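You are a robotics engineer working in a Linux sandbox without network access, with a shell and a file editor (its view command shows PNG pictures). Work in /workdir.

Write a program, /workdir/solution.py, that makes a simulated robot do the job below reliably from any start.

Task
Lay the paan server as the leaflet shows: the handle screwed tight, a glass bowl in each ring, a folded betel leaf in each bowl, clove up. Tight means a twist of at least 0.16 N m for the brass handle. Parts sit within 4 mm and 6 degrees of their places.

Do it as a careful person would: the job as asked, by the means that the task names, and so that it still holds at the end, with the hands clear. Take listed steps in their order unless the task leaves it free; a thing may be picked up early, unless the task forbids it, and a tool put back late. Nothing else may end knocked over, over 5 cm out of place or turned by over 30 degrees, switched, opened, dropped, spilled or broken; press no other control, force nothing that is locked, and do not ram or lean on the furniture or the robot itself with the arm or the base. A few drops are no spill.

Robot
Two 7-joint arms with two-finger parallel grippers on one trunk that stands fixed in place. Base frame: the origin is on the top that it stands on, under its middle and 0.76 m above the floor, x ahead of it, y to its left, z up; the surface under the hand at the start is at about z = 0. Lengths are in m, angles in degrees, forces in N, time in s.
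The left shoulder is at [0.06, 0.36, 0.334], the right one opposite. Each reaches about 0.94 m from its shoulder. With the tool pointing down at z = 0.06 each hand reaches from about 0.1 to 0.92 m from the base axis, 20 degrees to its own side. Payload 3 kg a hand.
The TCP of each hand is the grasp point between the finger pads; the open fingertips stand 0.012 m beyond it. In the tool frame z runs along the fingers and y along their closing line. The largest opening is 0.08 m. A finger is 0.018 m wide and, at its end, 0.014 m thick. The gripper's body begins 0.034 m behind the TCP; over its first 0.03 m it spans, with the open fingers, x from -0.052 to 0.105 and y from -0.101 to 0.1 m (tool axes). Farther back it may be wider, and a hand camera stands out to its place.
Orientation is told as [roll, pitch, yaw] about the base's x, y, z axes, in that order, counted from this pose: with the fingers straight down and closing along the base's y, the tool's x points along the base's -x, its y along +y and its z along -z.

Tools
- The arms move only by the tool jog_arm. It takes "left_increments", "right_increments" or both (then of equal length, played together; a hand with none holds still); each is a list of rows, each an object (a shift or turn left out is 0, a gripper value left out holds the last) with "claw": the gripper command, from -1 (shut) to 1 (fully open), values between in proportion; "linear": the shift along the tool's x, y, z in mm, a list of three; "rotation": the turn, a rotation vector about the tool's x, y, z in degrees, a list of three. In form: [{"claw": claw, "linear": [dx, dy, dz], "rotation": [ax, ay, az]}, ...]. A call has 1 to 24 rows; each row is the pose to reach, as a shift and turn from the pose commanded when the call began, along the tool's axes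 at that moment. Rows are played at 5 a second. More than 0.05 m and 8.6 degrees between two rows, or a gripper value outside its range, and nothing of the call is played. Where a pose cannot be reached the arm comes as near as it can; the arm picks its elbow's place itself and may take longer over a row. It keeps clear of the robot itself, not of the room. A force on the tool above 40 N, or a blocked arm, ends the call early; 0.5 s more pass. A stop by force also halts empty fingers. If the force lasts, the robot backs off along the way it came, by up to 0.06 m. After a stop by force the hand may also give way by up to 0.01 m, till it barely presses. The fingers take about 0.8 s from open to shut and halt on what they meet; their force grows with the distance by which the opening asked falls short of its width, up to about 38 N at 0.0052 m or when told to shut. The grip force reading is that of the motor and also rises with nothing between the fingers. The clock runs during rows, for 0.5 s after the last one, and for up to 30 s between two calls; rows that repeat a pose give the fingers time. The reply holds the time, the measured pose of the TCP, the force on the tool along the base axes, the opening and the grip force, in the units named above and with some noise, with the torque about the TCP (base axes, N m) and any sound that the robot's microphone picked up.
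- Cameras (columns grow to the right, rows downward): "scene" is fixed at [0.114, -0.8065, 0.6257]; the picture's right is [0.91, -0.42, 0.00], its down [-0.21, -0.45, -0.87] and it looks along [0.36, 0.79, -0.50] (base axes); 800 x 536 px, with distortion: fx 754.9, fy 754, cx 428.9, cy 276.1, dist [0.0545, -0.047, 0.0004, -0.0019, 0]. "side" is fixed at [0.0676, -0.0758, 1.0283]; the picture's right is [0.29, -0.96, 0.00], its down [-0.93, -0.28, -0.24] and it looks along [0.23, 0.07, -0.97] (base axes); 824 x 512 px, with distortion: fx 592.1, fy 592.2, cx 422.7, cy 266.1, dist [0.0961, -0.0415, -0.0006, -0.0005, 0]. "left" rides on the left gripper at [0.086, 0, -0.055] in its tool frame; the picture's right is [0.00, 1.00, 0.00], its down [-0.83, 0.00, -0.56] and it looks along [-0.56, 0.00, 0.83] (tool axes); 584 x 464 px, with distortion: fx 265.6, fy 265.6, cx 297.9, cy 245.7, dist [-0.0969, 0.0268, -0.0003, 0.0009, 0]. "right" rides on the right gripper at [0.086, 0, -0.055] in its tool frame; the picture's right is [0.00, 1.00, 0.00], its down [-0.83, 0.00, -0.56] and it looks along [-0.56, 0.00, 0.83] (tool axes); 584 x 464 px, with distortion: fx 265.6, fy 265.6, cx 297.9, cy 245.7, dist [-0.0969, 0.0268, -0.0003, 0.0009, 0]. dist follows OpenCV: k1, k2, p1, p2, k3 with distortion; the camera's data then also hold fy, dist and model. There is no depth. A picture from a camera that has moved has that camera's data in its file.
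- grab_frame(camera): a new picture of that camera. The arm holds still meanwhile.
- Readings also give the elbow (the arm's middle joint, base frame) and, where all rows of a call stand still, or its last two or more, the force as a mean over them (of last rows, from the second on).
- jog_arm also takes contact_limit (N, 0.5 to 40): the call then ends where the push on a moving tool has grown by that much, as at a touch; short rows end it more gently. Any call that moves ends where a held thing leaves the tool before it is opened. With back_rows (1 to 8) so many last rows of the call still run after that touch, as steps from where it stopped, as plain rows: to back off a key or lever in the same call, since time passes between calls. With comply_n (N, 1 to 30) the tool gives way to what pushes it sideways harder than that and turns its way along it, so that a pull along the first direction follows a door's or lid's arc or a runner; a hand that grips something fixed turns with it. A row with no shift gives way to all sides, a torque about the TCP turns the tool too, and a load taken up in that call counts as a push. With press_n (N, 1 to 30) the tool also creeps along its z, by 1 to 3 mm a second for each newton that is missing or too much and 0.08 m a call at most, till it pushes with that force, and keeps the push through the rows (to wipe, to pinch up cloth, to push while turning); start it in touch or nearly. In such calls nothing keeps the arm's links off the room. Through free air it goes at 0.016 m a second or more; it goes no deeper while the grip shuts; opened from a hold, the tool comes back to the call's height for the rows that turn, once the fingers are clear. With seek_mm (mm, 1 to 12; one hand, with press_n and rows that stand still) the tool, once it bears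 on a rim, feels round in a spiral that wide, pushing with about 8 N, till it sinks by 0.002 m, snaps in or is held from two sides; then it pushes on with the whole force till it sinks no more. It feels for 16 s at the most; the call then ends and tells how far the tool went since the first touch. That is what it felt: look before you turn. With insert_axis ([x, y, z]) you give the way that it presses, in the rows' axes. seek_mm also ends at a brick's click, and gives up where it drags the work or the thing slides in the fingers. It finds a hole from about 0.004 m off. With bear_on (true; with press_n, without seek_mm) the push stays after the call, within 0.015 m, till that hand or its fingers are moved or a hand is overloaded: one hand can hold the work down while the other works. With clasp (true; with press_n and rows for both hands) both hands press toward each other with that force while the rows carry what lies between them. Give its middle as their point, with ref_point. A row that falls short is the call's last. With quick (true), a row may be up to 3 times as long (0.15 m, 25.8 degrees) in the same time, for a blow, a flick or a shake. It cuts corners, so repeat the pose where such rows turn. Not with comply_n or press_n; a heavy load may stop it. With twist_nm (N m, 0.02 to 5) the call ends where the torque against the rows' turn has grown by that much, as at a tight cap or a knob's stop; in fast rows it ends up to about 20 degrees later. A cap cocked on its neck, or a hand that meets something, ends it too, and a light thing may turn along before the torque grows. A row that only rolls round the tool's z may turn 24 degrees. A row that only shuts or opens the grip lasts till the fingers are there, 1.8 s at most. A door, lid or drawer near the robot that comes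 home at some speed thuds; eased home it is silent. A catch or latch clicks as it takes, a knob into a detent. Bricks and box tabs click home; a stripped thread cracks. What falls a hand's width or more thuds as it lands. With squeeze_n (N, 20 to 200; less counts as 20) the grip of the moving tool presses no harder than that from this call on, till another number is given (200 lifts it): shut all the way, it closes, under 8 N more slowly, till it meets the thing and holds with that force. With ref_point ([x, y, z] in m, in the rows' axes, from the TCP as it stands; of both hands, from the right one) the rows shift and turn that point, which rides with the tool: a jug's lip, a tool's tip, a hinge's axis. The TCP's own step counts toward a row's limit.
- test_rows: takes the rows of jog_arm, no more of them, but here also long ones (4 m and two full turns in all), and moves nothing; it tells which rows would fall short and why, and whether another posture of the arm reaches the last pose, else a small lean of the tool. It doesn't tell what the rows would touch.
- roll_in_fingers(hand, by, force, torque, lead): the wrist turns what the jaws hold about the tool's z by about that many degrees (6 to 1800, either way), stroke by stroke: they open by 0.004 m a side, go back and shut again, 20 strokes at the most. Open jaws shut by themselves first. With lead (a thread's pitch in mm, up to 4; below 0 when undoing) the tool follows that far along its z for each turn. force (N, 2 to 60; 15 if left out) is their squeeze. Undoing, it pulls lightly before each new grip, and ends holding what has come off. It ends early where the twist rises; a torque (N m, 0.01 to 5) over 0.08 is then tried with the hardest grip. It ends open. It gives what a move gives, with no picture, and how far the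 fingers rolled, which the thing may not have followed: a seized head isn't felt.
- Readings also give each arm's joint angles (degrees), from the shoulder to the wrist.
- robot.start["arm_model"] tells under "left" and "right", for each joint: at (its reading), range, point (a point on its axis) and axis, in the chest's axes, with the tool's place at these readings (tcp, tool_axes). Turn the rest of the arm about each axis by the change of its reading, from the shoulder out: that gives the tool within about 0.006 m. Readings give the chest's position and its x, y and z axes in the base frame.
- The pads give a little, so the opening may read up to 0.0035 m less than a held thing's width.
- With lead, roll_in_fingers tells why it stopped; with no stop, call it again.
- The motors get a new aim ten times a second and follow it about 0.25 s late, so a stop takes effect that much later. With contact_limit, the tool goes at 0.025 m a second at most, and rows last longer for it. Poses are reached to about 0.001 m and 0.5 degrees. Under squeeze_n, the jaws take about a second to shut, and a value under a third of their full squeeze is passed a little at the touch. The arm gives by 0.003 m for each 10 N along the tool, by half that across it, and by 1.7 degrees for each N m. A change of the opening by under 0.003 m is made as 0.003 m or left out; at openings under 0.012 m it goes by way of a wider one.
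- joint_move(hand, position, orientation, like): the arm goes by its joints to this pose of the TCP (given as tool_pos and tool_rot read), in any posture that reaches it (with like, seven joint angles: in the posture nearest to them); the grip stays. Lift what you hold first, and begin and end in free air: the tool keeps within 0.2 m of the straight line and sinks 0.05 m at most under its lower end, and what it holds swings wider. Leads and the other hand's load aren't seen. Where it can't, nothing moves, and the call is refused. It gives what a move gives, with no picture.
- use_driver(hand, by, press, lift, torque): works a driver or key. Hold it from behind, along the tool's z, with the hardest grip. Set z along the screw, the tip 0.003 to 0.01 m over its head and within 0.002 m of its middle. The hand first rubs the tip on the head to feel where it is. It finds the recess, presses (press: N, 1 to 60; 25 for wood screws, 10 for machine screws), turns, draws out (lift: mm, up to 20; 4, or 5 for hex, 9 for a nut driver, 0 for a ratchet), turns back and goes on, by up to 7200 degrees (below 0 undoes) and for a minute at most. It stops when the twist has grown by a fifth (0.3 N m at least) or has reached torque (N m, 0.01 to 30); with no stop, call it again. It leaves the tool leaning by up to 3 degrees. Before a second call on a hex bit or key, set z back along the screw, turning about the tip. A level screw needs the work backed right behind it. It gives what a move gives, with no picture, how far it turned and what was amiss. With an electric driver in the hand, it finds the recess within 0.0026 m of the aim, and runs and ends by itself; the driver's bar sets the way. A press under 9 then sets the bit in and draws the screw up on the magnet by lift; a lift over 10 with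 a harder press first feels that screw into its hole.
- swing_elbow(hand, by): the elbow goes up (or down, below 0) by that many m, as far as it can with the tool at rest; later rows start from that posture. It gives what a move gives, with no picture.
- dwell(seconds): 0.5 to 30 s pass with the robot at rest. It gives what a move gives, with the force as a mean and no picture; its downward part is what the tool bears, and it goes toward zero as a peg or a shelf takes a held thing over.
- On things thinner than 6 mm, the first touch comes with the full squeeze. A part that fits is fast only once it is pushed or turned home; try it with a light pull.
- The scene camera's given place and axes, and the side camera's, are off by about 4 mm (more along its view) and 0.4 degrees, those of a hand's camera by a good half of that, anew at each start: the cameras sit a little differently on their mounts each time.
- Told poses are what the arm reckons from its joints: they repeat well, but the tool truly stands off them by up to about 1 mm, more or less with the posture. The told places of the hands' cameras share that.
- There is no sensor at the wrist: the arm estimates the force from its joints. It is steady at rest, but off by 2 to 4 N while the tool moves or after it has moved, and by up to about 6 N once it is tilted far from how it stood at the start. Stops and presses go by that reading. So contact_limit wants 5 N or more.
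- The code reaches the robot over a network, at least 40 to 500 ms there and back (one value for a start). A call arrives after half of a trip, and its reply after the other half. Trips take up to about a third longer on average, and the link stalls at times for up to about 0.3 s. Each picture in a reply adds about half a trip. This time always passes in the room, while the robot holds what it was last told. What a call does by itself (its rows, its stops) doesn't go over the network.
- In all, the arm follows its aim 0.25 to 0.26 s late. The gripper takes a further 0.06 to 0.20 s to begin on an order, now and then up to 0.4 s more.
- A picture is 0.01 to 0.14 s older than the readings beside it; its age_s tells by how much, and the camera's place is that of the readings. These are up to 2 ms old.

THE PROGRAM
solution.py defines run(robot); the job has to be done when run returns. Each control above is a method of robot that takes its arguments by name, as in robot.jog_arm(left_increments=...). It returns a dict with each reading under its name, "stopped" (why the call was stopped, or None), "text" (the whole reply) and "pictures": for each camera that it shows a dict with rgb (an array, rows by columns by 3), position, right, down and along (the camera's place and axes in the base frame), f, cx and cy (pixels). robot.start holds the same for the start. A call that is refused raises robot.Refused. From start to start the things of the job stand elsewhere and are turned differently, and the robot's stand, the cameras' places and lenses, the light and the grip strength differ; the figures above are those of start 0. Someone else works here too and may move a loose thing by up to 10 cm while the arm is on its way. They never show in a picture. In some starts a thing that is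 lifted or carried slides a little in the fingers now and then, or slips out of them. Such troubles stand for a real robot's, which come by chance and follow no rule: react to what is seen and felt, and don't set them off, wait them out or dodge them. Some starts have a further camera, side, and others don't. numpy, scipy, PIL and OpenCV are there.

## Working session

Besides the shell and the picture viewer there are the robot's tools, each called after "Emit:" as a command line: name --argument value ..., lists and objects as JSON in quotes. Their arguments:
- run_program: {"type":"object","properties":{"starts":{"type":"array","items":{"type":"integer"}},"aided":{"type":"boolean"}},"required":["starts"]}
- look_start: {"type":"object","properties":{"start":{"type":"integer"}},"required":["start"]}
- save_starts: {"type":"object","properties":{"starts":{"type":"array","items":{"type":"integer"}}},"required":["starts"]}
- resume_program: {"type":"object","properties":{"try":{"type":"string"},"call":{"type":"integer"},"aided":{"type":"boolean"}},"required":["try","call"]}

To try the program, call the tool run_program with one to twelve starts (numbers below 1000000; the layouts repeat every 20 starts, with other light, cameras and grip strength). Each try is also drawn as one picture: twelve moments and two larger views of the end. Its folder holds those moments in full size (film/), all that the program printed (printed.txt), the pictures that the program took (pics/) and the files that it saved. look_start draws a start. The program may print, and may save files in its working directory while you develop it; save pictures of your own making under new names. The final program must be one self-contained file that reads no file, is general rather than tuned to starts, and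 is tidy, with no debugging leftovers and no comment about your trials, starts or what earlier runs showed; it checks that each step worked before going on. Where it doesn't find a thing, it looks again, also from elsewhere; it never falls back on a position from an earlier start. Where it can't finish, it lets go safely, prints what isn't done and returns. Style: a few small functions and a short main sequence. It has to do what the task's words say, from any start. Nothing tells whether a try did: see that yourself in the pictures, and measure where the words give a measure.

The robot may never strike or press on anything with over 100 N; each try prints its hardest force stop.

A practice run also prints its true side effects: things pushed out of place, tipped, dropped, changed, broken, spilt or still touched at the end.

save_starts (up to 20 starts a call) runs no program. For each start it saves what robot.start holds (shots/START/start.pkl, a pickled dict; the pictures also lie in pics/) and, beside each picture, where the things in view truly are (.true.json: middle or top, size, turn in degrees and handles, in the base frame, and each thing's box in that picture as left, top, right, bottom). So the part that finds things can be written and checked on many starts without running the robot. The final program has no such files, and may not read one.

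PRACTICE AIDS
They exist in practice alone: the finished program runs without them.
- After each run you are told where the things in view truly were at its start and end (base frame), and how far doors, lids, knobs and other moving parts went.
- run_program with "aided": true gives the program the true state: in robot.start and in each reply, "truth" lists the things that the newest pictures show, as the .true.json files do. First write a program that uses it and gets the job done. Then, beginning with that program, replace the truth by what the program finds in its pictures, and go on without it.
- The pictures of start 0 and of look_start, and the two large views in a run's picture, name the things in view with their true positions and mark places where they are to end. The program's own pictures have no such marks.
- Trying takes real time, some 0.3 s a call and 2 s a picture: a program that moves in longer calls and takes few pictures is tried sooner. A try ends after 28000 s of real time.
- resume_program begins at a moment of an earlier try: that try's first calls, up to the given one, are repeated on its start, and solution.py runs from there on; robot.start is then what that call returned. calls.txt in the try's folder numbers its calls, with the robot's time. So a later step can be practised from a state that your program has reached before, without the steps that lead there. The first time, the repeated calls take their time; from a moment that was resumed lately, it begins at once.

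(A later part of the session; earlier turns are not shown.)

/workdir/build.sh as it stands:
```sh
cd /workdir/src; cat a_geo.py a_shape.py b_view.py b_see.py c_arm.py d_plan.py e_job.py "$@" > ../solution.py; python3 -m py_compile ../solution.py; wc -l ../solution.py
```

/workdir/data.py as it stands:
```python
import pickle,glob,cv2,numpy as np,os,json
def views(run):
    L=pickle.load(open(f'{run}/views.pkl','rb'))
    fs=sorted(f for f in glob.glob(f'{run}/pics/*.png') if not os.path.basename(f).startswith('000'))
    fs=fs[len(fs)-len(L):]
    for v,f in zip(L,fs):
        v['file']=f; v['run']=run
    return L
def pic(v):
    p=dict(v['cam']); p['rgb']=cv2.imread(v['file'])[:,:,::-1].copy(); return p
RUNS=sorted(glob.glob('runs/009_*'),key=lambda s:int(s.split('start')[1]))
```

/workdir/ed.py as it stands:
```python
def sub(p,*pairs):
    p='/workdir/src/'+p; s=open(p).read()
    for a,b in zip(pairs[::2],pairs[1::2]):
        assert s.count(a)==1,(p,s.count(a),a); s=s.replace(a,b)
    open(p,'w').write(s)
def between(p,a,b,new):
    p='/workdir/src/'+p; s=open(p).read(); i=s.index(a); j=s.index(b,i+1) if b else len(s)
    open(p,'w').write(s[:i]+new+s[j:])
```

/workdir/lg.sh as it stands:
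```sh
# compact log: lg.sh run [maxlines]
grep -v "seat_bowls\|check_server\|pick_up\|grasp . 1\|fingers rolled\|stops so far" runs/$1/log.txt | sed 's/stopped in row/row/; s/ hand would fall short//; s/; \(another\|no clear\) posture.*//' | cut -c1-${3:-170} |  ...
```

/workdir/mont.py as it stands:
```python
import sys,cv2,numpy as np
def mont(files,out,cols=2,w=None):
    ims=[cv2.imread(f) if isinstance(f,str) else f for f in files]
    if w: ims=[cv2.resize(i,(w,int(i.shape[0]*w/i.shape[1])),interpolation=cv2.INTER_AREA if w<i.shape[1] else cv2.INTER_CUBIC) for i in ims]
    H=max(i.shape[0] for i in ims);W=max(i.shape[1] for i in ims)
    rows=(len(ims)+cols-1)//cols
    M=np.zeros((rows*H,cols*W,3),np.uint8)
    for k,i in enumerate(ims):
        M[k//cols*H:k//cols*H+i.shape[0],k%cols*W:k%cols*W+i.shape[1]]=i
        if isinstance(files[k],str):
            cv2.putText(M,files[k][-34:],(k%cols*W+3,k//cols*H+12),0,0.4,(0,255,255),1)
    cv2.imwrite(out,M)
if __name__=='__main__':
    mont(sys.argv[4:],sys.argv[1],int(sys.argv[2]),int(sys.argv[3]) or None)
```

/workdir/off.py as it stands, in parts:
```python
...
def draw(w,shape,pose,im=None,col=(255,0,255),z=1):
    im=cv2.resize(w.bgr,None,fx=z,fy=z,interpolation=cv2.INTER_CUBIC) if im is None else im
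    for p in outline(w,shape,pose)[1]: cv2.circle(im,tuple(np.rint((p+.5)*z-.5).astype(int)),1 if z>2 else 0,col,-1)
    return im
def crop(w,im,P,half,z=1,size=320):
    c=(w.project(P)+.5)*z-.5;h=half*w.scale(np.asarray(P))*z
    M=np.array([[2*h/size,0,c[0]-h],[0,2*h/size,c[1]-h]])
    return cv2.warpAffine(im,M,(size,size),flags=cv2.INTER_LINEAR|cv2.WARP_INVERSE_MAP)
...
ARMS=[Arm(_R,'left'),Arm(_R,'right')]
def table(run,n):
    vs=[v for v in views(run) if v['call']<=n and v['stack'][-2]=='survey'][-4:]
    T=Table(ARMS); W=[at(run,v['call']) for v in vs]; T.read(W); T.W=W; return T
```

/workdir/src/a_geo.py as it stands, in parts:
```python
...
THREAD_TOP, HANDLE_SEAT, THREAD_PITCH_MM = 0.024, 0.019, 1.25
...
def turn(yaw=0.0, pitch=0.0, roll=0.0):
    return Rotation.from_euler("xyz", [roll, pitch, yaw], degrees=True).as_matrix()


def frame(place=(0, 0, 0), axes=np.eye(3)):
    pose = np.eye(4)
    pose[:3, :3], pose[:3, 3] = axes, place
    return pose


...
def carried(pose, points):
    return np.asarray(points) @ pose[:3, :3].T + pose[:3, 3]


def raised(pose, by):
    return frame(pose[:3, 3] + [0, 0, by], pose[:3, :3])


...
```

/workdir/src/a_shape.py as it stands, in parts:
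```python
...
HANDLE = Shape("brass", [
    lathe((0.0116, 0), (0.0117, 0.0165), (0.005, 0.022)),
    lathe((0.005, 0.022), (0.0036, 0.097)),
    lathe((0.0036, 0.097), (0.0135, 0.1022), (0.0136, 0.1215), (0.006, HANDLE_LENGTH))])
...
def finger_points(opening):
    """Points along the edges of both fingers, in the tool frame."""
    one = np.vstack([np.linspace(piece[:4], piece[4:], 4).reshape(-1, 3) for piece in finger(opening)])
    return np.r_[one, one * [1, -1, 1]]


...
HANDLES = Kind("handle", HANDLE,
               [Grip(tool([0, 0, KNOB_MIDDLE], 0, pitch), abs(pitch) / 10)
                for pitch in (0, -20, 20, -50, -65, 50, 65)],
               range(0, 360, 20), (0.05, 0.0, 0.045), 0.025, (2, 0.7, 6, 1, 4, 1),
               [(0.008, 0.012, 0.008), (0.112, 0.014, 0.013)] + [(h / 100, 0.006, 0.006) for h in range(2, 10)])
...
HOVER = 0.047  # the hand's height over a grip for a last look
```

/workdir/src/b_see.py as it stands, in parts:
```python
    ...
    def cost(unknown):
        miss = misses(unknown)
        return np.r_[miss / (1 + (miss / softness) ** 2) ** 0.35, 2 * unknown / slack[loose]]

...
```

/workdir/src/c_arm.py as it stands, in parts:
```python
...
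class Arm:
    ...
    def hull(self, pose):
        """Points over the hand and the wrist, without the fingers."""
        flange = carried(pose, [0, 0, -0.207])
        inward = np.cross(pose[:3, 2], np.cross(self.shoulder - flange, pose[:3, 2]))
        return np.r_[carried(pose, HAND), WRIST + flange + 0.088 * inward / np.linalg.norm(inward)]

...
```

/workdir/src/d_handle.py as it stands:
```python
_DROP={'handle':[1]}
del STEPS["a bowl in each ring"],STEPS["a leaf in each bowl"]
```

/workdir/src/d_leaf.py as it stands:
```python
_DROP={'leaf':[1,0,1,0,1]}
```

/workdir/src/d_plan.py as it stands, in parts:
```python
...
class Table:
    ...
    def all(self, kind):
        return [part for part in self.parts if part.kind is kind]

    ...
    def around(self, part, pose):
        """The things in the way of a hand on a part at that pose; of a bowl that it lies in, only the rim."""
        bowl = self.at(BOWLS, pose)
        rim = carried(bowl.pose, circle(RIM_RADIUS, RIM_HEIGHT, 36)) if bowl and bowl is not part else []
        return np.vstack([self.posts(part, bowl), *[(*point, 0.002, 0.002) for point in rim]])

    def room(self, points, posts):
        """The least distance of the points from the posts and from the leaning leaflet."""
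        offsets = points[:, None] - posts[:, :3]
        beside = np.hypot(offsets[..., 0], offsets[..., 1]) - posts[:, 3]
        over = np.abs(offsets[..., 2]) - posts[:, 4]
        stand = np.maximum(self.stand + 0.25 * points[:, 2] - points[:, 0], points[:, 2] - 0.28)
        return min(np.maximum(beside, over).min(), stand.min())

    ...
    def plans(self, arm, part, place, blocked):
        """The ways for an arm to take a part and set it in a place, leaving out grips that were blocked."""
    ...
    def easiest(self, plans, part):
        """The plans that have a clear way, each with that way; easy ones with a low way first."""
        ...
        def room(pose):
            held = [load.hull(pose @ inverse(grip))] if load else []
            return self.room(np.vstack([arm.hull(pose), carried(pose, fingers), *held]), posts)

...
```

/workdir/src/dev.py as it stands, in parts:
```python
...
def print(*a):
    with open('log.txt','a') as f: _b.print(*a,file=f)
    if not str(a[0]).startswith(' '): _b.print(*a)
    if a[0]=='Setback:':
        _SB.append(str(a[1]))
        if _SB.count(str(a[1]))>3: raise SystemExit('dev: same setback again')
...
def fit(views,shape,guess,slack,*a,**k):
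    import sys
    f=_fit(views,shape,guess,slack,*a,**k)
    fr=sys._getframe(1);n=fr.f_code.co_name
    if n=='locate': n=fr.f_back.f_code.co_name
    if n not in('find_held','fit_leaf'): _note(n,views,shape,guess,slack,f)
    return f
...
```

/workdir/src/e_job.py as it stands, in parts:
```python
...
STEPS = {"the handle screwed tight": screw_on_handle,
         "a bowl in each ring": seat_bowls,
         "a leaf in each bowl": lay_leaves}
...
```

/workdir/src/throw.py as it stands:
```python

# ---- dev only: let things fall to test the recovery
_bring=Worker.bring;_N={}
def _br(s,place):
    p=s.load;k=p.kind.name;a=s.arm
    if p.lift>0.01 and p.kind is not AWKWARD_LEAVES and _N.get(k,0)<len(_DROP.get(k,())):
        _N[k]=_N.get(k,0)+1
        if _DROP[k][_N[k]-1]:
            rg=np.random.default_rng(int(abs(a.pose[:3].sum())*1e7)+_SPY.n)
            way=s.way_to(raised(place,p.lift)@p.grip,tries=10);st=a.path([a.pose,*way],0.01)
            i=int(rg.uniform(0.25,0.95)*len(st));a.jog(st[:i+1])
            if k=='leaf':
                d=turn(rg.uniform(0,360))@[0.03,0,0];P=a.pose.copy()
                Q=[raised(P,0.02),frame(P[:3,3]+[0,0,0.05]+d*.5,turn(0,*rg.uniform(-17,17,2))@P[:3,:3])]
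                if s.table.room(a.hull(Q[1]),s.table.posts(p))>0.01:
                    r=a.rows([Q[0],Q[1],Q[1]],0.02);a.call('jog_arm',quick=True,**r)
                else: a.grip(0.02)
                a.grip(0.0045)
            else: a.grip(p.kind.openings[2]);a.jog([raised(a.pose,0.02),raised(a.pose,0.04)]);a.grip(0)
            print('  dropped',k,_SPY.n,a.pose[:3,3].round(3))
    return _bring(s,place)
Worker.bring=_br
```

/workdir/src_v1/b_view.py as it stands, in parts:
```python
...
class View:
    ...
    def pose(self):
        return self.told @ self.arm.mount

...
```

Emit:
run_program --starts '[60,64,68,71]' --aided true

```text
start 60: the program crashed; ended at 159 s after 124 calls; force stops 0; side effects: none; picture: runs/028_start60/film.png
truly, at the start (base frame, m): paan server middle [0.305, 0.005, 0.016], turned -90.0 degrees; glass serving bowl middle [0.237, 0.2, 0.035], turned -90.0 degrees; folded betel leaf middle [0.273, -0.147, 0.02], turned 110.0 degrees; glass serving bowl middle [0.355, 0.2, 0.035], turned -50.0 degrees; folded betel leaf middle [0.344, -0.209, 0.02], turned 120.0 degrees; glass serving bowl middle [0.473, 0.2, 0.035], turned -10.0 degrees; folded betel leaf middle [0.456, -0.121, 0.015], turned 156.0 degrees; brass handle middle [0.47, -0.188, 0.071], turned -90.0 degrees; lid middle [0.6, -0.43, 0.093], turned -102.0 degrees; leaflet middle [0.649, -0.016, 0.133], turned -88.0 degrees; honey jar middle [0.6, -0.43, 0.048], turned -102.0 degrees; lid middle [0.56, -0.6, 0.059], turned -12.0 degrees; steel cup of cardamom pods middle [0.415, -0.385, 0.02], turned -90.0 degrees; steel cup of rock sugar middle [0.47, -0.305, 0.02], turned -90.0 degrees; food box middle [0.56, -0.6, 0.03], turned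 -12.0 degrees; steel cup of fennel seeds middle [0.38, -0.3, 0.02], turned -90.0 degrees
truly, at the end (base frame, m): paan server middle [0.305, 0.005, 0.016], turned -90.0 degrees; glass serving bowl middle [0.237, 0.2, 0.035], turned -90.0 degrees; folded betel leaf middle [0.271, -0.147, 0.02], turned 109.0 degrees; glass serving bowl middle [0.355, 0.2, 0.035], turned -50.0 degrees; folded betel leaf middle [0.346, -0.213, 0.02], turned 120.0 degrees; glass serving bowl middle [0.473, 0.2, 0.035], turned -10.0 degrees; folded betel leaf middle [0.455, -0.117, 0.014], turned 147.0 degrees; brass handle middle [0.344, -0.112, 0.025], turned -7.0 degrees; leaflet middle [0.649, -0.016, 0.133], turned -88.0 degrees; leaf board middle [0.355, -0.189, 0.01], turned -90.0 degrees; napkin middle [0.31, 0.635, 0.002], its own corners [[0.233, 0.703, 0.001], [0.232, 0.697, 0.002], [0.237, 0.698, 0.003], [0.239, 0.7, 0.004]], 27% lying open; steel cup of fennel seeds middle [0.38, -0.3, 0.02], turned -90.0 degrees; fresh betel leaf middle [0.399, 0.444, 0.005], its own corners [[0.341, 0.461, 0.004], [0.356, 0.402, 0.006], [0.412, 0.412, 0.005], [0.395, 0.479, 0.004]], 100% lying open; steel cup of rock sugar middle [0.47, -0.305, 0.02], turned -90.0 degrees; water jug middle [0.64, 0.61, 0.105], turned -125.0 degrees; steel thali middle [0.37, 0.41, 0.012], turned -90.0 degrees
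Setback: the handle is not in the fingers
Setback: neither hand can get the handle to its place
Setback: neither hand can get the handle to its place
Setback: neither hand can get the handle to its place
Setback: neither hand can get the handle to its place
dev: same setback again

start 64: the program ran to its end; ended at 315 s after 108 calls; force stops 0; side effects: none; picture: runs/028_start64/film.png
truly, at the start (base frame, m): paan server middle [0.255, 0.055, 0.016], turned -90.0 degrees; glass serving bowl middle [0.187, 0.25, 0.035], turned -90.0 degrees; folded betel leaf middle [0.161, -0.114, 0.02], turned 122.0 degrees; glass serving bowl middle [0.305, 0.25, 0.035], turned -50.0 degrees; folded betel leaf middle [0.254, -0.109, 0.02], turned -151.0 degrees; glass serving bowl middle [0.423, 0.25, 0.035], turned -10.0 degrees; folded betel leaf middle [0.357, -0.151, 0.02], turned -176.0 degrees; brass handle middle [0.417, -0.132, 0.071], turned -89.0 degrees; leaflet middle [0.6, 0.012, 0.133], turned -90.0 degrees; lid middle [0.55, -0.38, 0.093], turned -102.0 degrees; honey jar middle [0.55, -0.38, 0.048], turned -102.0 degrees; steel cup of cardamom pods middle [0.365, -0.335, 0.02], turned -90.0 degrees; lid middle [0.51, -0.55, 0.059], turned -12.0 degrees; steel cup of rock sugar middle [0.42, -0.255, 0.02], turned -90.0 degrees; glass bowl middle [0.593, 0.29, 0.027], turned -4.0 degrees; pale betel leaf piece middle [0.598, 0.278, 0.005], its own corners [[0.593, 0.272, 0.005], [0.592, 0.275, 0.005], [0.602, 0.285, 0.005], [0.605, 0.284, 0.006]], 100% lying open
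truly, at the end (base frame, m): paan server middle [0.255, 0.055, 0.016], turned -90.0 degrees; glass serving bowl middle [0.187, 0.25, 0.035], turned -90.0 degrees; folded betel leaf middle [0.161, -0.114, 0.02], turned 122.0 degrees; glass serving bowl middle [0.305, 0.25, 0.035], turned -50.0 degrees; folded betel leaf middle [0.254, -0.109, 0.02], turned -151.0 degrees; glass serving bowl middle [0.423, 0.25, 0.035], turned -10.0 degrees; folded betel leaf middle [0.356, -0.151, 0.02], turned -176.0 degrees; brass handle middle [0.255, 0.055, 0.082], turned -70.0 degrees; lid middle [0.51, -0.55, 0.059], turned -12.0 degrees; side plate middle [0.26, -0.535, 0.01], turned -90.0 degrees; napkin middle [0.26, 0.685, 0.002], its own corners [[0.183, 0.753, 0.001], [0.182, 0.747, 0.002], [0.187, 0.748, 0.003], [0.189, 0.75, 0.004]], 27% lying open; water jug middle [0.59, 0.66, 0.105], turned -125.0 degrees; fresh betel leaf middle [0.349, 0.494, 0.005], its own corners [[0.291, 0.511, 0.004], [0.306, 0.452, 0.006], [0.362, 0.462, 0.005], [0.345, 0.529, 0.004]], 100% lying open; food box middle [0.51, -0.55, 0.03], turned -12.0 degrees; steel thali middle [0.32, 0.46, 0.012], turned -90.0 degrees; fresh betel leaf middle [0.271, 0.455, 0.005], its own corners [[0.247, 0.398, 0.004], [0.305, 0.404, 0.005], [0.274, 0.52, 0.004], [0.271, 0.52, 0.004]], 100% lying open
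Setback: the handle is not in the fingers
The server is laid.
END calls 108 pics 22 clock 315.1 real 279

start 68: the program crashed; ended at 179 s after 130 calls; force stops 0; side effects: none; picture: runs/028_start68/film.png
truly, at the start (base frame, m): paan server middle [0.305, -0.045, 0.016], turned -90.0 degrees; glass serving bowl middle [0.237, 0.15, 0.035], turned -90.0 degrees; folded betel leaf middle [0.25, -0.269, 0.02], turned -75.0 degrees; glass serving bowl middle [0.355, 0.149, 0.035], turned -50.0 degrees; folded betel leaf middle [0.269, -0.201, 0.02], turned 153.0 degrees; glass serving bowl middle [0.473, 0.148, 0.035], turned -10.0 degrees; folded betel leaf middle [0.403, -0.269, 0.02], turned -7.0 degrees; brass handle middle [0.47, -0.238, 0.071], turned -90.0 degrees; leaflet middle [0.643, -0.08, 0.133], turned -90.0 degrees; lid middle [0.6, -0.48, 0.093], turned -102.0 degrees; steel cup of cardamom pods middle [0.415, -0.435, 0.02], turned -90.0 degrees; honey jar middle [0.6, -0.48, 0.048], turned -102.0 degrees; lid middle [0.56, -0.65, 0.059], turned -12.0 degrees; steel cup of rock sugar middle [0.47, -0.355, 0.02], turned -90.0 degrees; steel cup of fennel seeds middle [0.38, -0.35, 0.02], turned -90.0 degrees; food box middle [0.56, -0.65, 0.03], turned -12.0 degrees
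truly, at the end (base frame, m): paan server middle [0.305, -0.045, 0.016], turned -90.0 degrees; glass serving bowl middle [0.237, 0.15, 0.035], turned -90.0 degrees; folded betel leaf middle [0.25, -0.269, 0.02], turned -75.0 degrees; glass serving bowl middle [0.355, 0.149, 0.035], turned -50.0 degrees; folded betel leaf middle [0.269, -0.201, 0.02], turned 153.0 degrees; glass serving bowl middle [0.473, 0.148, 0.035], turned -10.0 degrees; folded betel leaf middle [0.403, -0.269, 0.02], turned -7.0 degrees; brass handle middle [0.39, -0.004, 0.035], turned -19.0 degrees; leaflet middle [0.643, -0.08, 0.133], turned -90.0 degrees; napkin middle [0.31, 0.585, 0.002], its own corners [[0.233, 0.653, 0.001], [0.232, 0.647, 0.002], [0.237, 0.648, 0.003], [0.239, 0.65, 0.004]], 27% lying open; leaf board middle [0.355, -0.238, 0.01], turned -90.0 degrees; bowl board middle [0.355, 0.149, 0.004], turned -90.0 degrees; water jug middle [0.64, 0.56, 0.105], turned -125.0 degrees; fresh betel leaf middle [0.399, 0.394, 0.005], its own corners [[0.341, 0.411, 0.004], [0.356, 0.352, 0.006], [0.412, 0.362, 0.005], [0.395, 0.429, 0.004]], 100% lying open; steel cup of fennel seeds middle [0.38, -0.35, 0.02], turned -90.0 degrees; steel cup of rock sugar middle [0.47, -0.355, 0.02], turned -90.0 degrees
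Setback: the handle is not in the fingers
Setback: neither hand can get the handle to its place
Setback: neither hand can get the handle to its place
Setback: neither hand can get the handle to its place
Setback: neither hand can get the handle to its place
dev: same setback again

start 71: the program ran to its end; ended at 272 s after 113 calls; force stops 0; side effects: none; picture: runs/028_start71/film.png
truly, at the start (base frame, m): paan server middle [0.305, 0.155, 0.016], turned -90.0 degrees; glass serving bowl middle [0.237, 0.35, 0.035], turned -90.0 degrees; folded betel leaf middle [0.258, -0.072, 0.02], turned 39.0 degrees; glass serving bowl middle [0.355, 0.35, 0.035], turned -50.0 degrees; folded betel leaf middle [0.321, -0.002, 0.02], turned 97.0 degrees; glass serving bowl middle [0.473, 0.35, 0.035], turned -10.0 degrees; folded betel leaf middle [0.37, -0.07, 0.02], turned 18.0 degrees; brass handle middle [0.47, -0.038, 0.071], turned -90.0 degrees; lid middle [0.6, -0.28, 0.093], turned -102.0 degrees; bowl board middle [0.355, 0.35, 0.004], turned -90.0 degrees; glass bowl middle [0.644, 0.399, 0.027], turned 4.0 degrees; honey jar middle [0.6, -0.28, 0.048], turned -102.0 degrees; folded betel leaf piece middle [0.639, 0.398, 0.011], its own corners [[0.633, 0.385, 0.011], [0.632, 0.386, 0.014], [0.651, 0.411, 0.017], [0.654, 0.411, 0.016]], 52% lying open; leaflet middle [0.648, 0.115, 0.133], turned -91.0 degrees; rolled betel leaf piece middle [0.636, 0.416, 0.011], its own corners [[0.625, 0.407, 0.007], [0.623, 0.408, 0.009], [0.645, 0.429, 0.016], [0.648, 0.427, 0.013]], 37% lying open; dark betel leaf piece middle [0.647, 0.4, 0.006], its own corners [[0.639, 0.381, 0.006], [0.627, 0.392, 0.006], [0.649, 0.417, 0.006], [0.665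, 0.398, 0.007]], 100% lying open
truly, at the end (base frame, m): paan server middle [0.305, 0.155, 0.016], turned -90.0 degrees; glass serving bowl middle [0.237, 0.35, 0.035], turned -90.0 degrees; folded betel leaf middle [0.258, -0.072, 0.02], turned 39.0 degrees; glass serving bowl middle [0.355, 0.35, 0.035], turned -50.0 degrees; folded betel leaf middle [0.321, -0.002, 0.02], turned 97.0 degrees; glass serving bowl middle [0.473, 0.35, 0.035], turned -10.0 degrees; folded betel leaf middle [0.37, -0.07, 0.02], turned 18.0 degrees; brass handle middle [0.305, 0.155, 0.082], turned -60.0 degrees; fresh betel leaf middle [0.399, 0.594, 0.005], its own corners [[0.341, 0.611, 0.004], [0.356, 0.552, 0.006], [0.412, 0.562, 0.005], [0.395, 0.629, 0.004]], 100% lying open; steel thali middle [0.37, 0.56, 0.012], turned -90.0 degrees; fresh betel leaf middle [0.321, 0.555, 0.005], its own corners [[0.297, 0.498, 0.004], [0.355, 0.504, 0.005], [0.324, 0.62, 0.004], [0.321, 0.62, 0.004]], 100% lying open; fresh betel leaf middle [0.397, 0.516, 0.005], its own corners [[0.359, 0.555, 0.005], [0.345, 0.506, 0.006], [0.402, 0.49, 0.005], [0.416, 0.537, 0.004]], 100% lying open; napkin middle [0.31, 0.785, 0.002], its own corners [[0.233, 0.853, 0.001], [0.232, 0.847, 0.002], [0.237, 0.848, 0.003], [0.239, 0.85, 0.004]], 27% lying open; side plate middle [0.31, -0.435, 0.01], turned -90.0 degrees; lid middle [0.56, -0.45, 0.059], turned -12.0 degrees; steel tumbler middle [0.615, 0.515, 0.049], turned -90.0 degrees
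Setback: the handle is not in the fingers
The server is laid.
END calls 113 pics 22 clock 272.3 real 268
```

```bash
cd /workdir && for s in 60 68 64; do sh lg.sh 028_start$s 40 200 | grep -v calib | sed -n '/dropped/,$p' | head -12; echo; done; cat > t23.py <<'E'
from off import *
run=sys.argv[1];T=table(run,int(sys.argv[2]));h=T.all(HANDLES)[0];print(h.pose[:3,2:].T,carried(h.pose,[0,0,.0625]))
posts=T.around(h,h.pose);place=raised(T.server,THREAD_TOP)
for arm in ARMS:
  for g in HANDLES.grips:
    n=[sum(T.cost(arm,[P:=p@frame(axes=turn(k))@g.pose,raised(P,HOVER)],.05,posts)<np.inf for k in HANDLES.turns) for p in (h.pose,place)]
    print(arm.hand,round(np.degrees(np.arcsin(-g.pose[0,2]))),*n,end='; ')
  pl=T.plans(arm,h,place,[]);print(len(pl),len(list(T.easiest(pl,h))))
E
python3 t23.py runs/028_start60 100; python3 t23.py runs/028_start68 100
```

```text
  dropped handle 57 [ 0.359 -0.038  0.2  ]
Setback: the handle is not in the fingers
 fit 79 near l 4 m1.00 leaf [ 348 -216   10] t4.2 err [0.9 0.1 2.6] T0 y0.1
 fit 79 near l 4 m1.00 leaf [ 348 -216   10] t4.1 err [0.9 0.1 2.5] T0 y0.2
 fit 79 near l 4 m1.00 leaf [ 348 -216   10] t4.3 err [0.9 0.1 2.6] T0 y-0.1
 fit 79 near l 4 m0.99 leaf [ 274 -150    9] t2.2 err [1.3 0.2 2. ] T0 y0.0
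 fit 79 near l 4 m0.99 leaf [ 274 -150    9] t2.3 err [1.3 0.2 2. ] T0 y0.2
 fit 79 near l 4 m0.99 leaf [ 274 -150    9] t2.2 err [1.4 0.2 2. ] T0 y-0.1
 fit 79 near l 4 m0.95 leaf [ 458 -124    4] t13.8 err [ 0.4 -1.6  1.6] T20 y1.0
 fit 79 near l 4 m0.96 leaf [ 458 -124    4] t13.4 err [ 0.3 -1.6  1.7] T20 y1.3
 fit 79 near l 4 m0.97 leaf [ 458 -123    4] t13.0 err [ 0.3 -1.5  1.8] T20 y1.8
 survey 79 8.8s stand 0.555 cups 3 [('h', 356, -52, 31, 94), ('l', 273, -151, 8, 0), ('l', 349, -217, 8, 0), ('l', 458, -124, 4, 16), ('b', 474, 199, 8, 0), ('b', 238, 199, 8, 0), ('b', 355, 199, 8, 0

  dropped handle 56 [ 0.342 -0.072  0.2  ]
Setback: the handle is not in the fingers
 fit 78 near l 4 m0.99 leaf [ 250 -265    6] t4.9 err [ 0.3 -1.1 -1.3] T0 y1.3
 fit 78 near l 4 m0.99 leaf [ 250 -265    6] t5.1 err [ 0.3 -1.1 -1.4] T0 y1.5
 fit 78 near l 4 m0.99 leaf [ 250 -265    6] t5.0 err [ 0.3 -1.1 -1.3] T0 y1.6
 fit 78 near l 4 m1.00 leaf [ 399 -270    6] t5.3 err [ 0.1 -2.1 -1.4] T0 y0.4
 fit 78 near l 4 m1.00 leaf [ 398 -270    6] t5.6 err [ 0.1 -2.1 -1.4] T0 y0.4
 fit 78 near l 4 m1.00 leaf [ 398 -270    6] t5.6 err [ 0.1 -2.1 -1.5] T0 y0.2
 fit 78 near l 4 m1.00 leaf [ 273 -203    6] t4.7 err [ 0.4 -1.3 -1.4] T0 y-0.5
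 fit 78 near l 4 m1.00 leaf [ 273 -203    6] t4.7 err [ 0.4 -1.3 -1.4] T0 y-0.4
 fit 78 near l 4 m1.00 leaf [ 273 -203    6] t4.7 err [ 0.4 -1.3 -1.4] T0 y-0.3
 survey 78 8.0s stand 0.549 cups 2 [('h', 348, -44, 61, 114), ('l', 273, -203, 8, 0), ('l', 399, -270, 8, 0), ('l', 250, -265, 8, 0), ('b', 238, 150, 8, 0), ('b', 474, 148, 8, 0), ('b', 355, 149, 8, 0

  dropped handle 56 [ 0.354 -0.032  0.2  ]
Setback: the handle is not in the fingers
 fit 76 near l 4 m0.64 leaf [ 363 -149   17] t46.8 err [-0.5 -4.5  4.9] T0 y-21.1
 fit 76 near l 4 m0.91 leaf [ 360 -150    9] t2.4 err [ 0.1 -0.   1.4] T0 y-0.6

[[-0.19 -0.98 -0.06]
 [ 0.36 -0.05  0.03]] [ 0.34 -0.11  0.02]
left 0 0 15; left -20 0 15; left 20 0 15; left -50 0 15; left -65 0 15; left 50 0 15; left 65 0 15; 0 0
right 0 0 15; right -20 0 15; right 20 0 15; right -50 0 15; right -65 0 15; right 50 0 15; right 65 0 15; 0 0
[[ 0.68  0.61 -0.4 ]
 [ 0.35 -0.04  0.06]] [ 0.39 -0.    0.03]
left 0 0 15; left -20 0 15; left 20 0 15; left -50 0 15; left -65 0 15; left 50 0 15; left 65 0 14; 0 0
right 0 0 15; right -20 0 15; right 20 0 15; right -50 0 11; right -65 0 11; right 50 0 12; right 65 0 12; 0 0
```

```bash
cd /workdir && cat > e7.py <<'E'
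from ed import *
sub('a_shape.py','''0, pitch), abs(pitch) / 10)
                for pitch in (0, -20, 20, -50, -65, 50, 65)],''','''0, lean) @ frame([0, 0, -abs(lean) / 13000]), abs(lean) / 10)
                for lean in range(-90, 91, 18)],''')
sub('dev.py',"('find_held','fit_leaf')","('find_held','fit_leaf','near')")
E
python3 e7.py; python3 t23.py runs/028_start60 100; python3 t23.py runs/028_start68 100; sh lg.sh 028_start64 60 200 | grep -v "calib\|near" | sed -n '/dropped/,$p' | head -8; sh build.sh dev.py throw.py d_handle.py
```

```text
[[-0.19 -0.98 -0.06]
 [ 0.36 -0.05  0.03]] [ 0.34 -0.11  0.02]
left -90 0 2; left -72 0 14; left -54 0 14; left -36 0 15; left -18 0 15; left 0 0 15; left 18 0 15; left 36 0 15; left 54 0 14; left 72 0 15; left 90 0 9; 0 0
right -90 0 2; right -72 0 15; right -54 0 15; right -36 0 15; right -18 0 15; right 0 0 15; right 18 0 15; right 36 0 15; right 54 0 15; right 72 0 15; right 90 0 11; 0 0
[[ 0.68  0.61 -0.4 ]
 [ 0.35 -0.04  0.06]] [ 0.39 -0.    0.03]
left -90 0 2; left -72 0 14; left -54 0 15; left -36 0 15; left -18 0 15; left 0 0 15; left 18 0 15; left 36 0 15; left 54 0 15; left 72 0 13; left 90 0 8; 0 0
right -90 0 2; right -72 0 11; right -54 0 10; right -36 0 11; right -18 0 15; right 0 0 15; right 18 0 15; right 36 0 12; right 54 0 12; right 72 0 12; right 90 0 6; 0 0
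  dropped handle 56 [ 0.354 -0.032  0.2  ]
Setback: the handle is not in the fingers
1412 ../solution.py
```

```bash
cd /workdir && grep -v "calib\|near" runs/028_start64/log.txt | sed -n '/dropped/,$p' | cut -c1-200 | head -12; cat >> t23.py <<'E'
out=[]
for g in HANDLES.grips:
    for k in HANDLES.turns:
        P=h.pose@frame(axes=turn(k))@g.pose;H=arm.hull(P);f=carried(P,finger_points(0.05))
        r=[T.room(H,posts),T.room(f,posts),4*f[:,2].min(),H[:,2].min()-.01]
        out.append((round(min(r),4),np.round(np.array(r)*1000).tolist(),g.cost,k,np.round(P[:3,2],2).tolist()))
for o in sorted(out)[::-1][:6]: print(*o)
cv2.imwrite('v/%s.png'%run[-2:],np.hstack([crop(w,draw(w,HANDLE,h.pose,z=3),carried(h.pose,[0,0,.06]),0.13,3,400) for w in T.W[1::2]]))
E
python3 t23.py runs/028_start60 100 | tail -6; python3 t23.py runs/028_start68 100 | tail -6; python3 -c "
import cv2,numpy as np
cv2.imwrite('v/a.png',np.vstack([cv2.imread('v/60.png'),cv2.imread('v/68.png')]))"
```

```text
  dropped handle 56 [ 0.354 -0.032  0.2  ]
Setback: the handle is not in the fingers
 survey 76 9.4s stand 0.504 cups 3 [('h', 352, -33, 2, 0), ('l', 161, -118, 8, 0), ('l', 257, -108, 8, 0), ('l', 360, -151, 8, 0), ('b', 187, 250, 8, 0), ('b', 422, 250, 8, 0), ('b', 304, 250, 8, 0)]
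 fit 81 grasp l 1 m0.92 handle [353 -33   1] t0.5 err [ 0.  -0.4  0.2] T0
 fit 81 grasp l 5 m0.97 handle [352 -33   1] t0.5 err [-0.4 -0.4  0.4] T0
 fit 81 grasp l 1 m0.91 handle [353 -33   1] t0.5 err [-0.  -0.3  0.3] T0
 grip 84 l 0.0 -> 0.027 43.0 [ 0.3536 -0.0318  0.1131] [-0.5, -0.4, -100.0] [-1.6, 2.7, -1.6]
 fit 87 held l 1 m0.88 handle [353 -32  27] t0.4 err [ 0.2 -0.2  1.1] T0
 fit 91 held l 1 m0.97 handle [254  55  48] t0.2 err [0.1 0.6 1.8] T1
 fit 93 check_server l 1 m0.92 server [254  54   0] t0.0 err [-0.6 -1.2  0. ] T0
   stop 94 stopped in row 8 (left hand): the force on the too rows 8 from [0.2535, 0.0545, 0.16] [-0.5, 0.1, -4.6] to [0.2552, 0.0548, 0.1372] [2.1, 2.9, -6.0] 0.027 42.8
 grip 95 l 0.045 -> 0.045 0.1 [0.2553 0.0549 0.1372] [0.0, -0.3, -99.9] [-1.1, -0.2, -2.9]
0.0001 [17.0, 0.0, 12.0, 14.0] 9.0 340 [-0.33, 0.12, -0.94]
0.0001 [17.0, 0.0, 12.0, 14.0] 9.0 160 [-0.33, 0.12, -0.94]
-0.0017 [18.0, -2.0, 49.0, 40.0] 7.2 0 [0.07, 0.36, -0.93]
-0.0017 [11.0, -2.0, 49.0, 20.0] 7.2 180 [0.07, 0.36, -0.93]
-0.0019 [29.0, -2.0, 64.0, 51.0] 9.0 0 [0.01, 0.06, -1.0]
-0.0019 [28.0, -2.0, 64.0, 51.0] 9.0 180 [0.01, 0.06, -1.0]
-0.008 [-8.0, 14.0, 25.0, 32.0] 9.0 0 [-0.3, -0.26, -0.92]
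-0.008 [-8.0, 14.0, 25.0, 11.0] 9.0 180 [-0.3, -0.26, -0.92]
-0.0089 [-9.0, 13.0, 15.0, 9.0] 7.2 0 [-0.5, -0.44, -0.75]
-0.0209 [-10.0, 9.0, -21.0, 1.0] 9.0 340 [-0.06, -0.5, -0.86]
-0.0209 [-10.0, 9.0, -21.0, 1.0] 9.0 160 [-0.06, -0.5, -0.86]
-0.0228 [-5.0, 18.0, -23.0, -0.0] 9.0 200 [-0.51, 0.01, -0.86]
```

View /workdir/v/a.png

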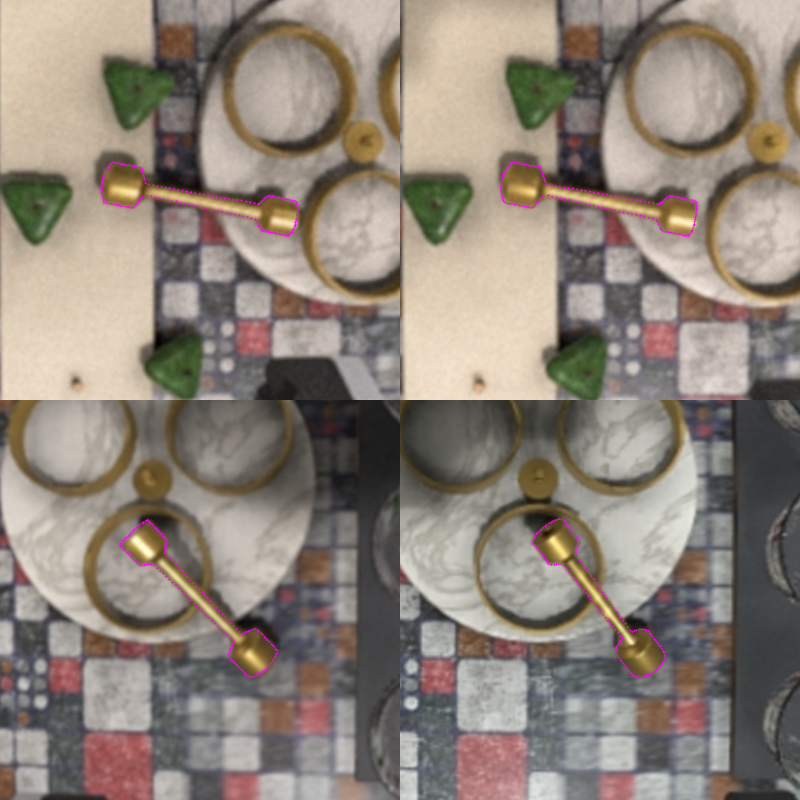

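```bash
cd /workdir && cat > e8.py <<'E'
from ed import *
sub('a_shape.py','range(-90, 91, 18)','range(-108, 109, 18)','range(0, 360, 20), (0.05, 0.0, 0.045)','range(0, 360, 10), (0.04, 0.0, 0.045)','-abs(lean) / 13000','-abs(lean) / 15000')
E
python3 e8.py; python3 t23.py runs/028_start60 100 | cut -c1-330 | sed -n 3,6p; python3 t23.py runs/028_start68 100 | cut -c1-330| sed -n 3,7p; cat > src/d_none.py <<'E'
del STEPS["a bowl in each ring"],STEPS["a leaf in each bowl"]
E
sh build.sh dev.py d_none.py
```

```text
left -72 0 0; left -90 0 2; left -72 0 29; left -54 0 29; left -36 0 31; left -18 0 31; left 0 0 31; left 18 0 31; left 36 0 31; left 54 0 29; left 72 0 30; left 90 0 18; left 72 0 0; 20 20
right -72 0 0; right -90 0 2; right -72 0 31; right -54 0 31; right -36 0 31; right -18 0 31; right 0 0 31; right 18 0 31; right 36 0 31; right 54 0 31; right 72 0 31; right 90 0 22; right 72 0 0; 20 20
-0.0002 [5.0, -0.0, 7.0, 10.0] 10.8 340 [-0.37, -0.18, -0.91]
-0.0002 [5.0, -0.0, 7.0, 10.0] 10.8 160 [-0.37, -0.18, -0.91]
left -72 1 0; left -90 0 2; left -72 0 30; left -54 0 31; left -36 0 31; left -18 0 31; left 0 0 31; left 18 0 31; left 36 0 31; left 54 0 31; left 72 0 28; left 90 0 18; left 72 1 0; 0 0
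right -72 1 0; right -90 0 2; right -72 0 22; right -54 0 22; right -36 0 23; right -18 0 31; right 0 0 31; right 18 0 31; right 36 0 25; right 54 0 24; right 72 0 24; right 90 0 14; right 72 1 0; 0 0
0.0078 [8.0, 17.0, 11.0, 26.0] 10.8 190 [-0.18, 0.07, -0.98]
0.0078 [8.0, 17.0, 11.0, 26.0] 10.8 10 [-0.18, 0.07, -0.98]
-0.003 [-1.0, 15.0, -3.0, 16.0] 9.0 10 [-0.41, -0.13, -0.9]
1389 ../solution.py
```

Emit:
resume_program --try "runs/028_start60" --call 64 --aided true

```text
start 60: the program ran to its end; ended at 297 s after 73 calls; force stops 0; side effects: none; picture: runs/029_start60/film.png
truly, at the start (base frame, m): paan server middle [0.305, 0.005, 0.016], turned -90.0 degrees; glass serving bowl middle [0.237, 0.2, 0.035], turned -90.0 degrees; folded betel leaf middle [0.273, -0.147, 0.02], turned 110.0 degrees; glass serving bowl middle [0.355, 0.2, 0.035], turned -50.0 degrees; folded betel leaf middle [0.344, -0.209, 0.02], turned 120.0 degrees; glass serving bowl middle [0.473, 0.2, 0.035], turned -10.0 degrees; folded betel leaf middle [0.456, -0.121, 0.015], turned 156.0 degrees; brass handle middle [0.47, -0.188, 0.071], turned -90.0 degrees; lid middle [0.6, -0.43, 0.093], turned -102.0 degrees; leaflet middle [0.649, -0.016, 0.133], turned -88.0 degrees; honey jar middle [0.6, -0.43, 0.048], turned -102.0 degrees; lid middle [0.56, -0.6, 0.059], turned -12.0 degrees; steel cup of cardamom pods middle [0.415, -0.385, 0.02], turned -90.0 degrees; steel cup of rock sugar middle [0.47, -0.305, 0.02], turned -90.0 degrees; food box middle [0.56, -0.6, 0.03], turned -12.0 degrees; steel cup of fennel seeds middle [0.38, -0.3, 0.02], turned -90.0 degrees
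truly, at the end (base frame, m): paan server middle [0.305, 0.005, 0.016], turned -90.0 degrees; glass serving bowl middle [0.237, 0.2, 0.035], turned -90.0 degrees; folded betel leaf middle [0.271, -0.147, 0.02], turned 109.0 degrees; glass serving bowl middle [0.355, 0.2, 0.035], turned -50.0 degrees; folded betel leaf middle [0.346, -0.213, 0.02], turned 120.0 degrees; glass serving bowl middle [0.473, 0.2, 0.035], turned -10.0 degrees; folded betel leaf middle [0.455, -0.117, 0.014], turned 147.0 degrees; brass handle middle [0.305, 0.005, 0.082], turned -74.0 degrees; side plate middle [0.31, -0.585, 0.01], turned -90.0 degrees; napkin middle [0.31, 0.635, 0.002], its own corners [[0.233, 0.703, 0.001], [0.232, 0.697, 0.002], [0.237, 0.698, 0.003], [0.239, 0.7, 0.004]], 27% lying open; lid middle [0.56, -0.6, 0.059], turned -12.0 degrees; food box middle [0.56, -0.6, 0.03], turned -12.0 degrees; fresh betel leaf middle [0.399, 0.444, 0.005], its own corners [[0.341, 0.461, 0.004], [0.356, 0.402, 0.006], [0.412, 0.412, 0.005], [0.395, 0.479, 0.004]], 100% lying open; steel thali middle [0.37, 0.41, 0.012], turned -90.0 degrees; lid middle [0.6, -0.43, 0.093], turned -102.0 degrees; steel cup of cardamom pods middle [0.415, -0.385, 0.02], turned -90.0 degrees
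The server is laid.
END calls 73 pics 15 clock 297.2 real 180
```

```bash
cd /workdir && python3 -c "
from ed import *
sub('a_shape.py','range(-108, 109, 18)','range(-99, 100, 11)')"; python3 t23.py runs/028_start68 100 | sed -n 3,4p | grep -o '.\{30\}$'; sh build.sh dev.py throw.py d_leaf.py
```

```text
t 88 0 19; left 81 1 11; 11 11
ght 88 0 15; right 81 1 3; 3 3
1411 ../solution.py
```

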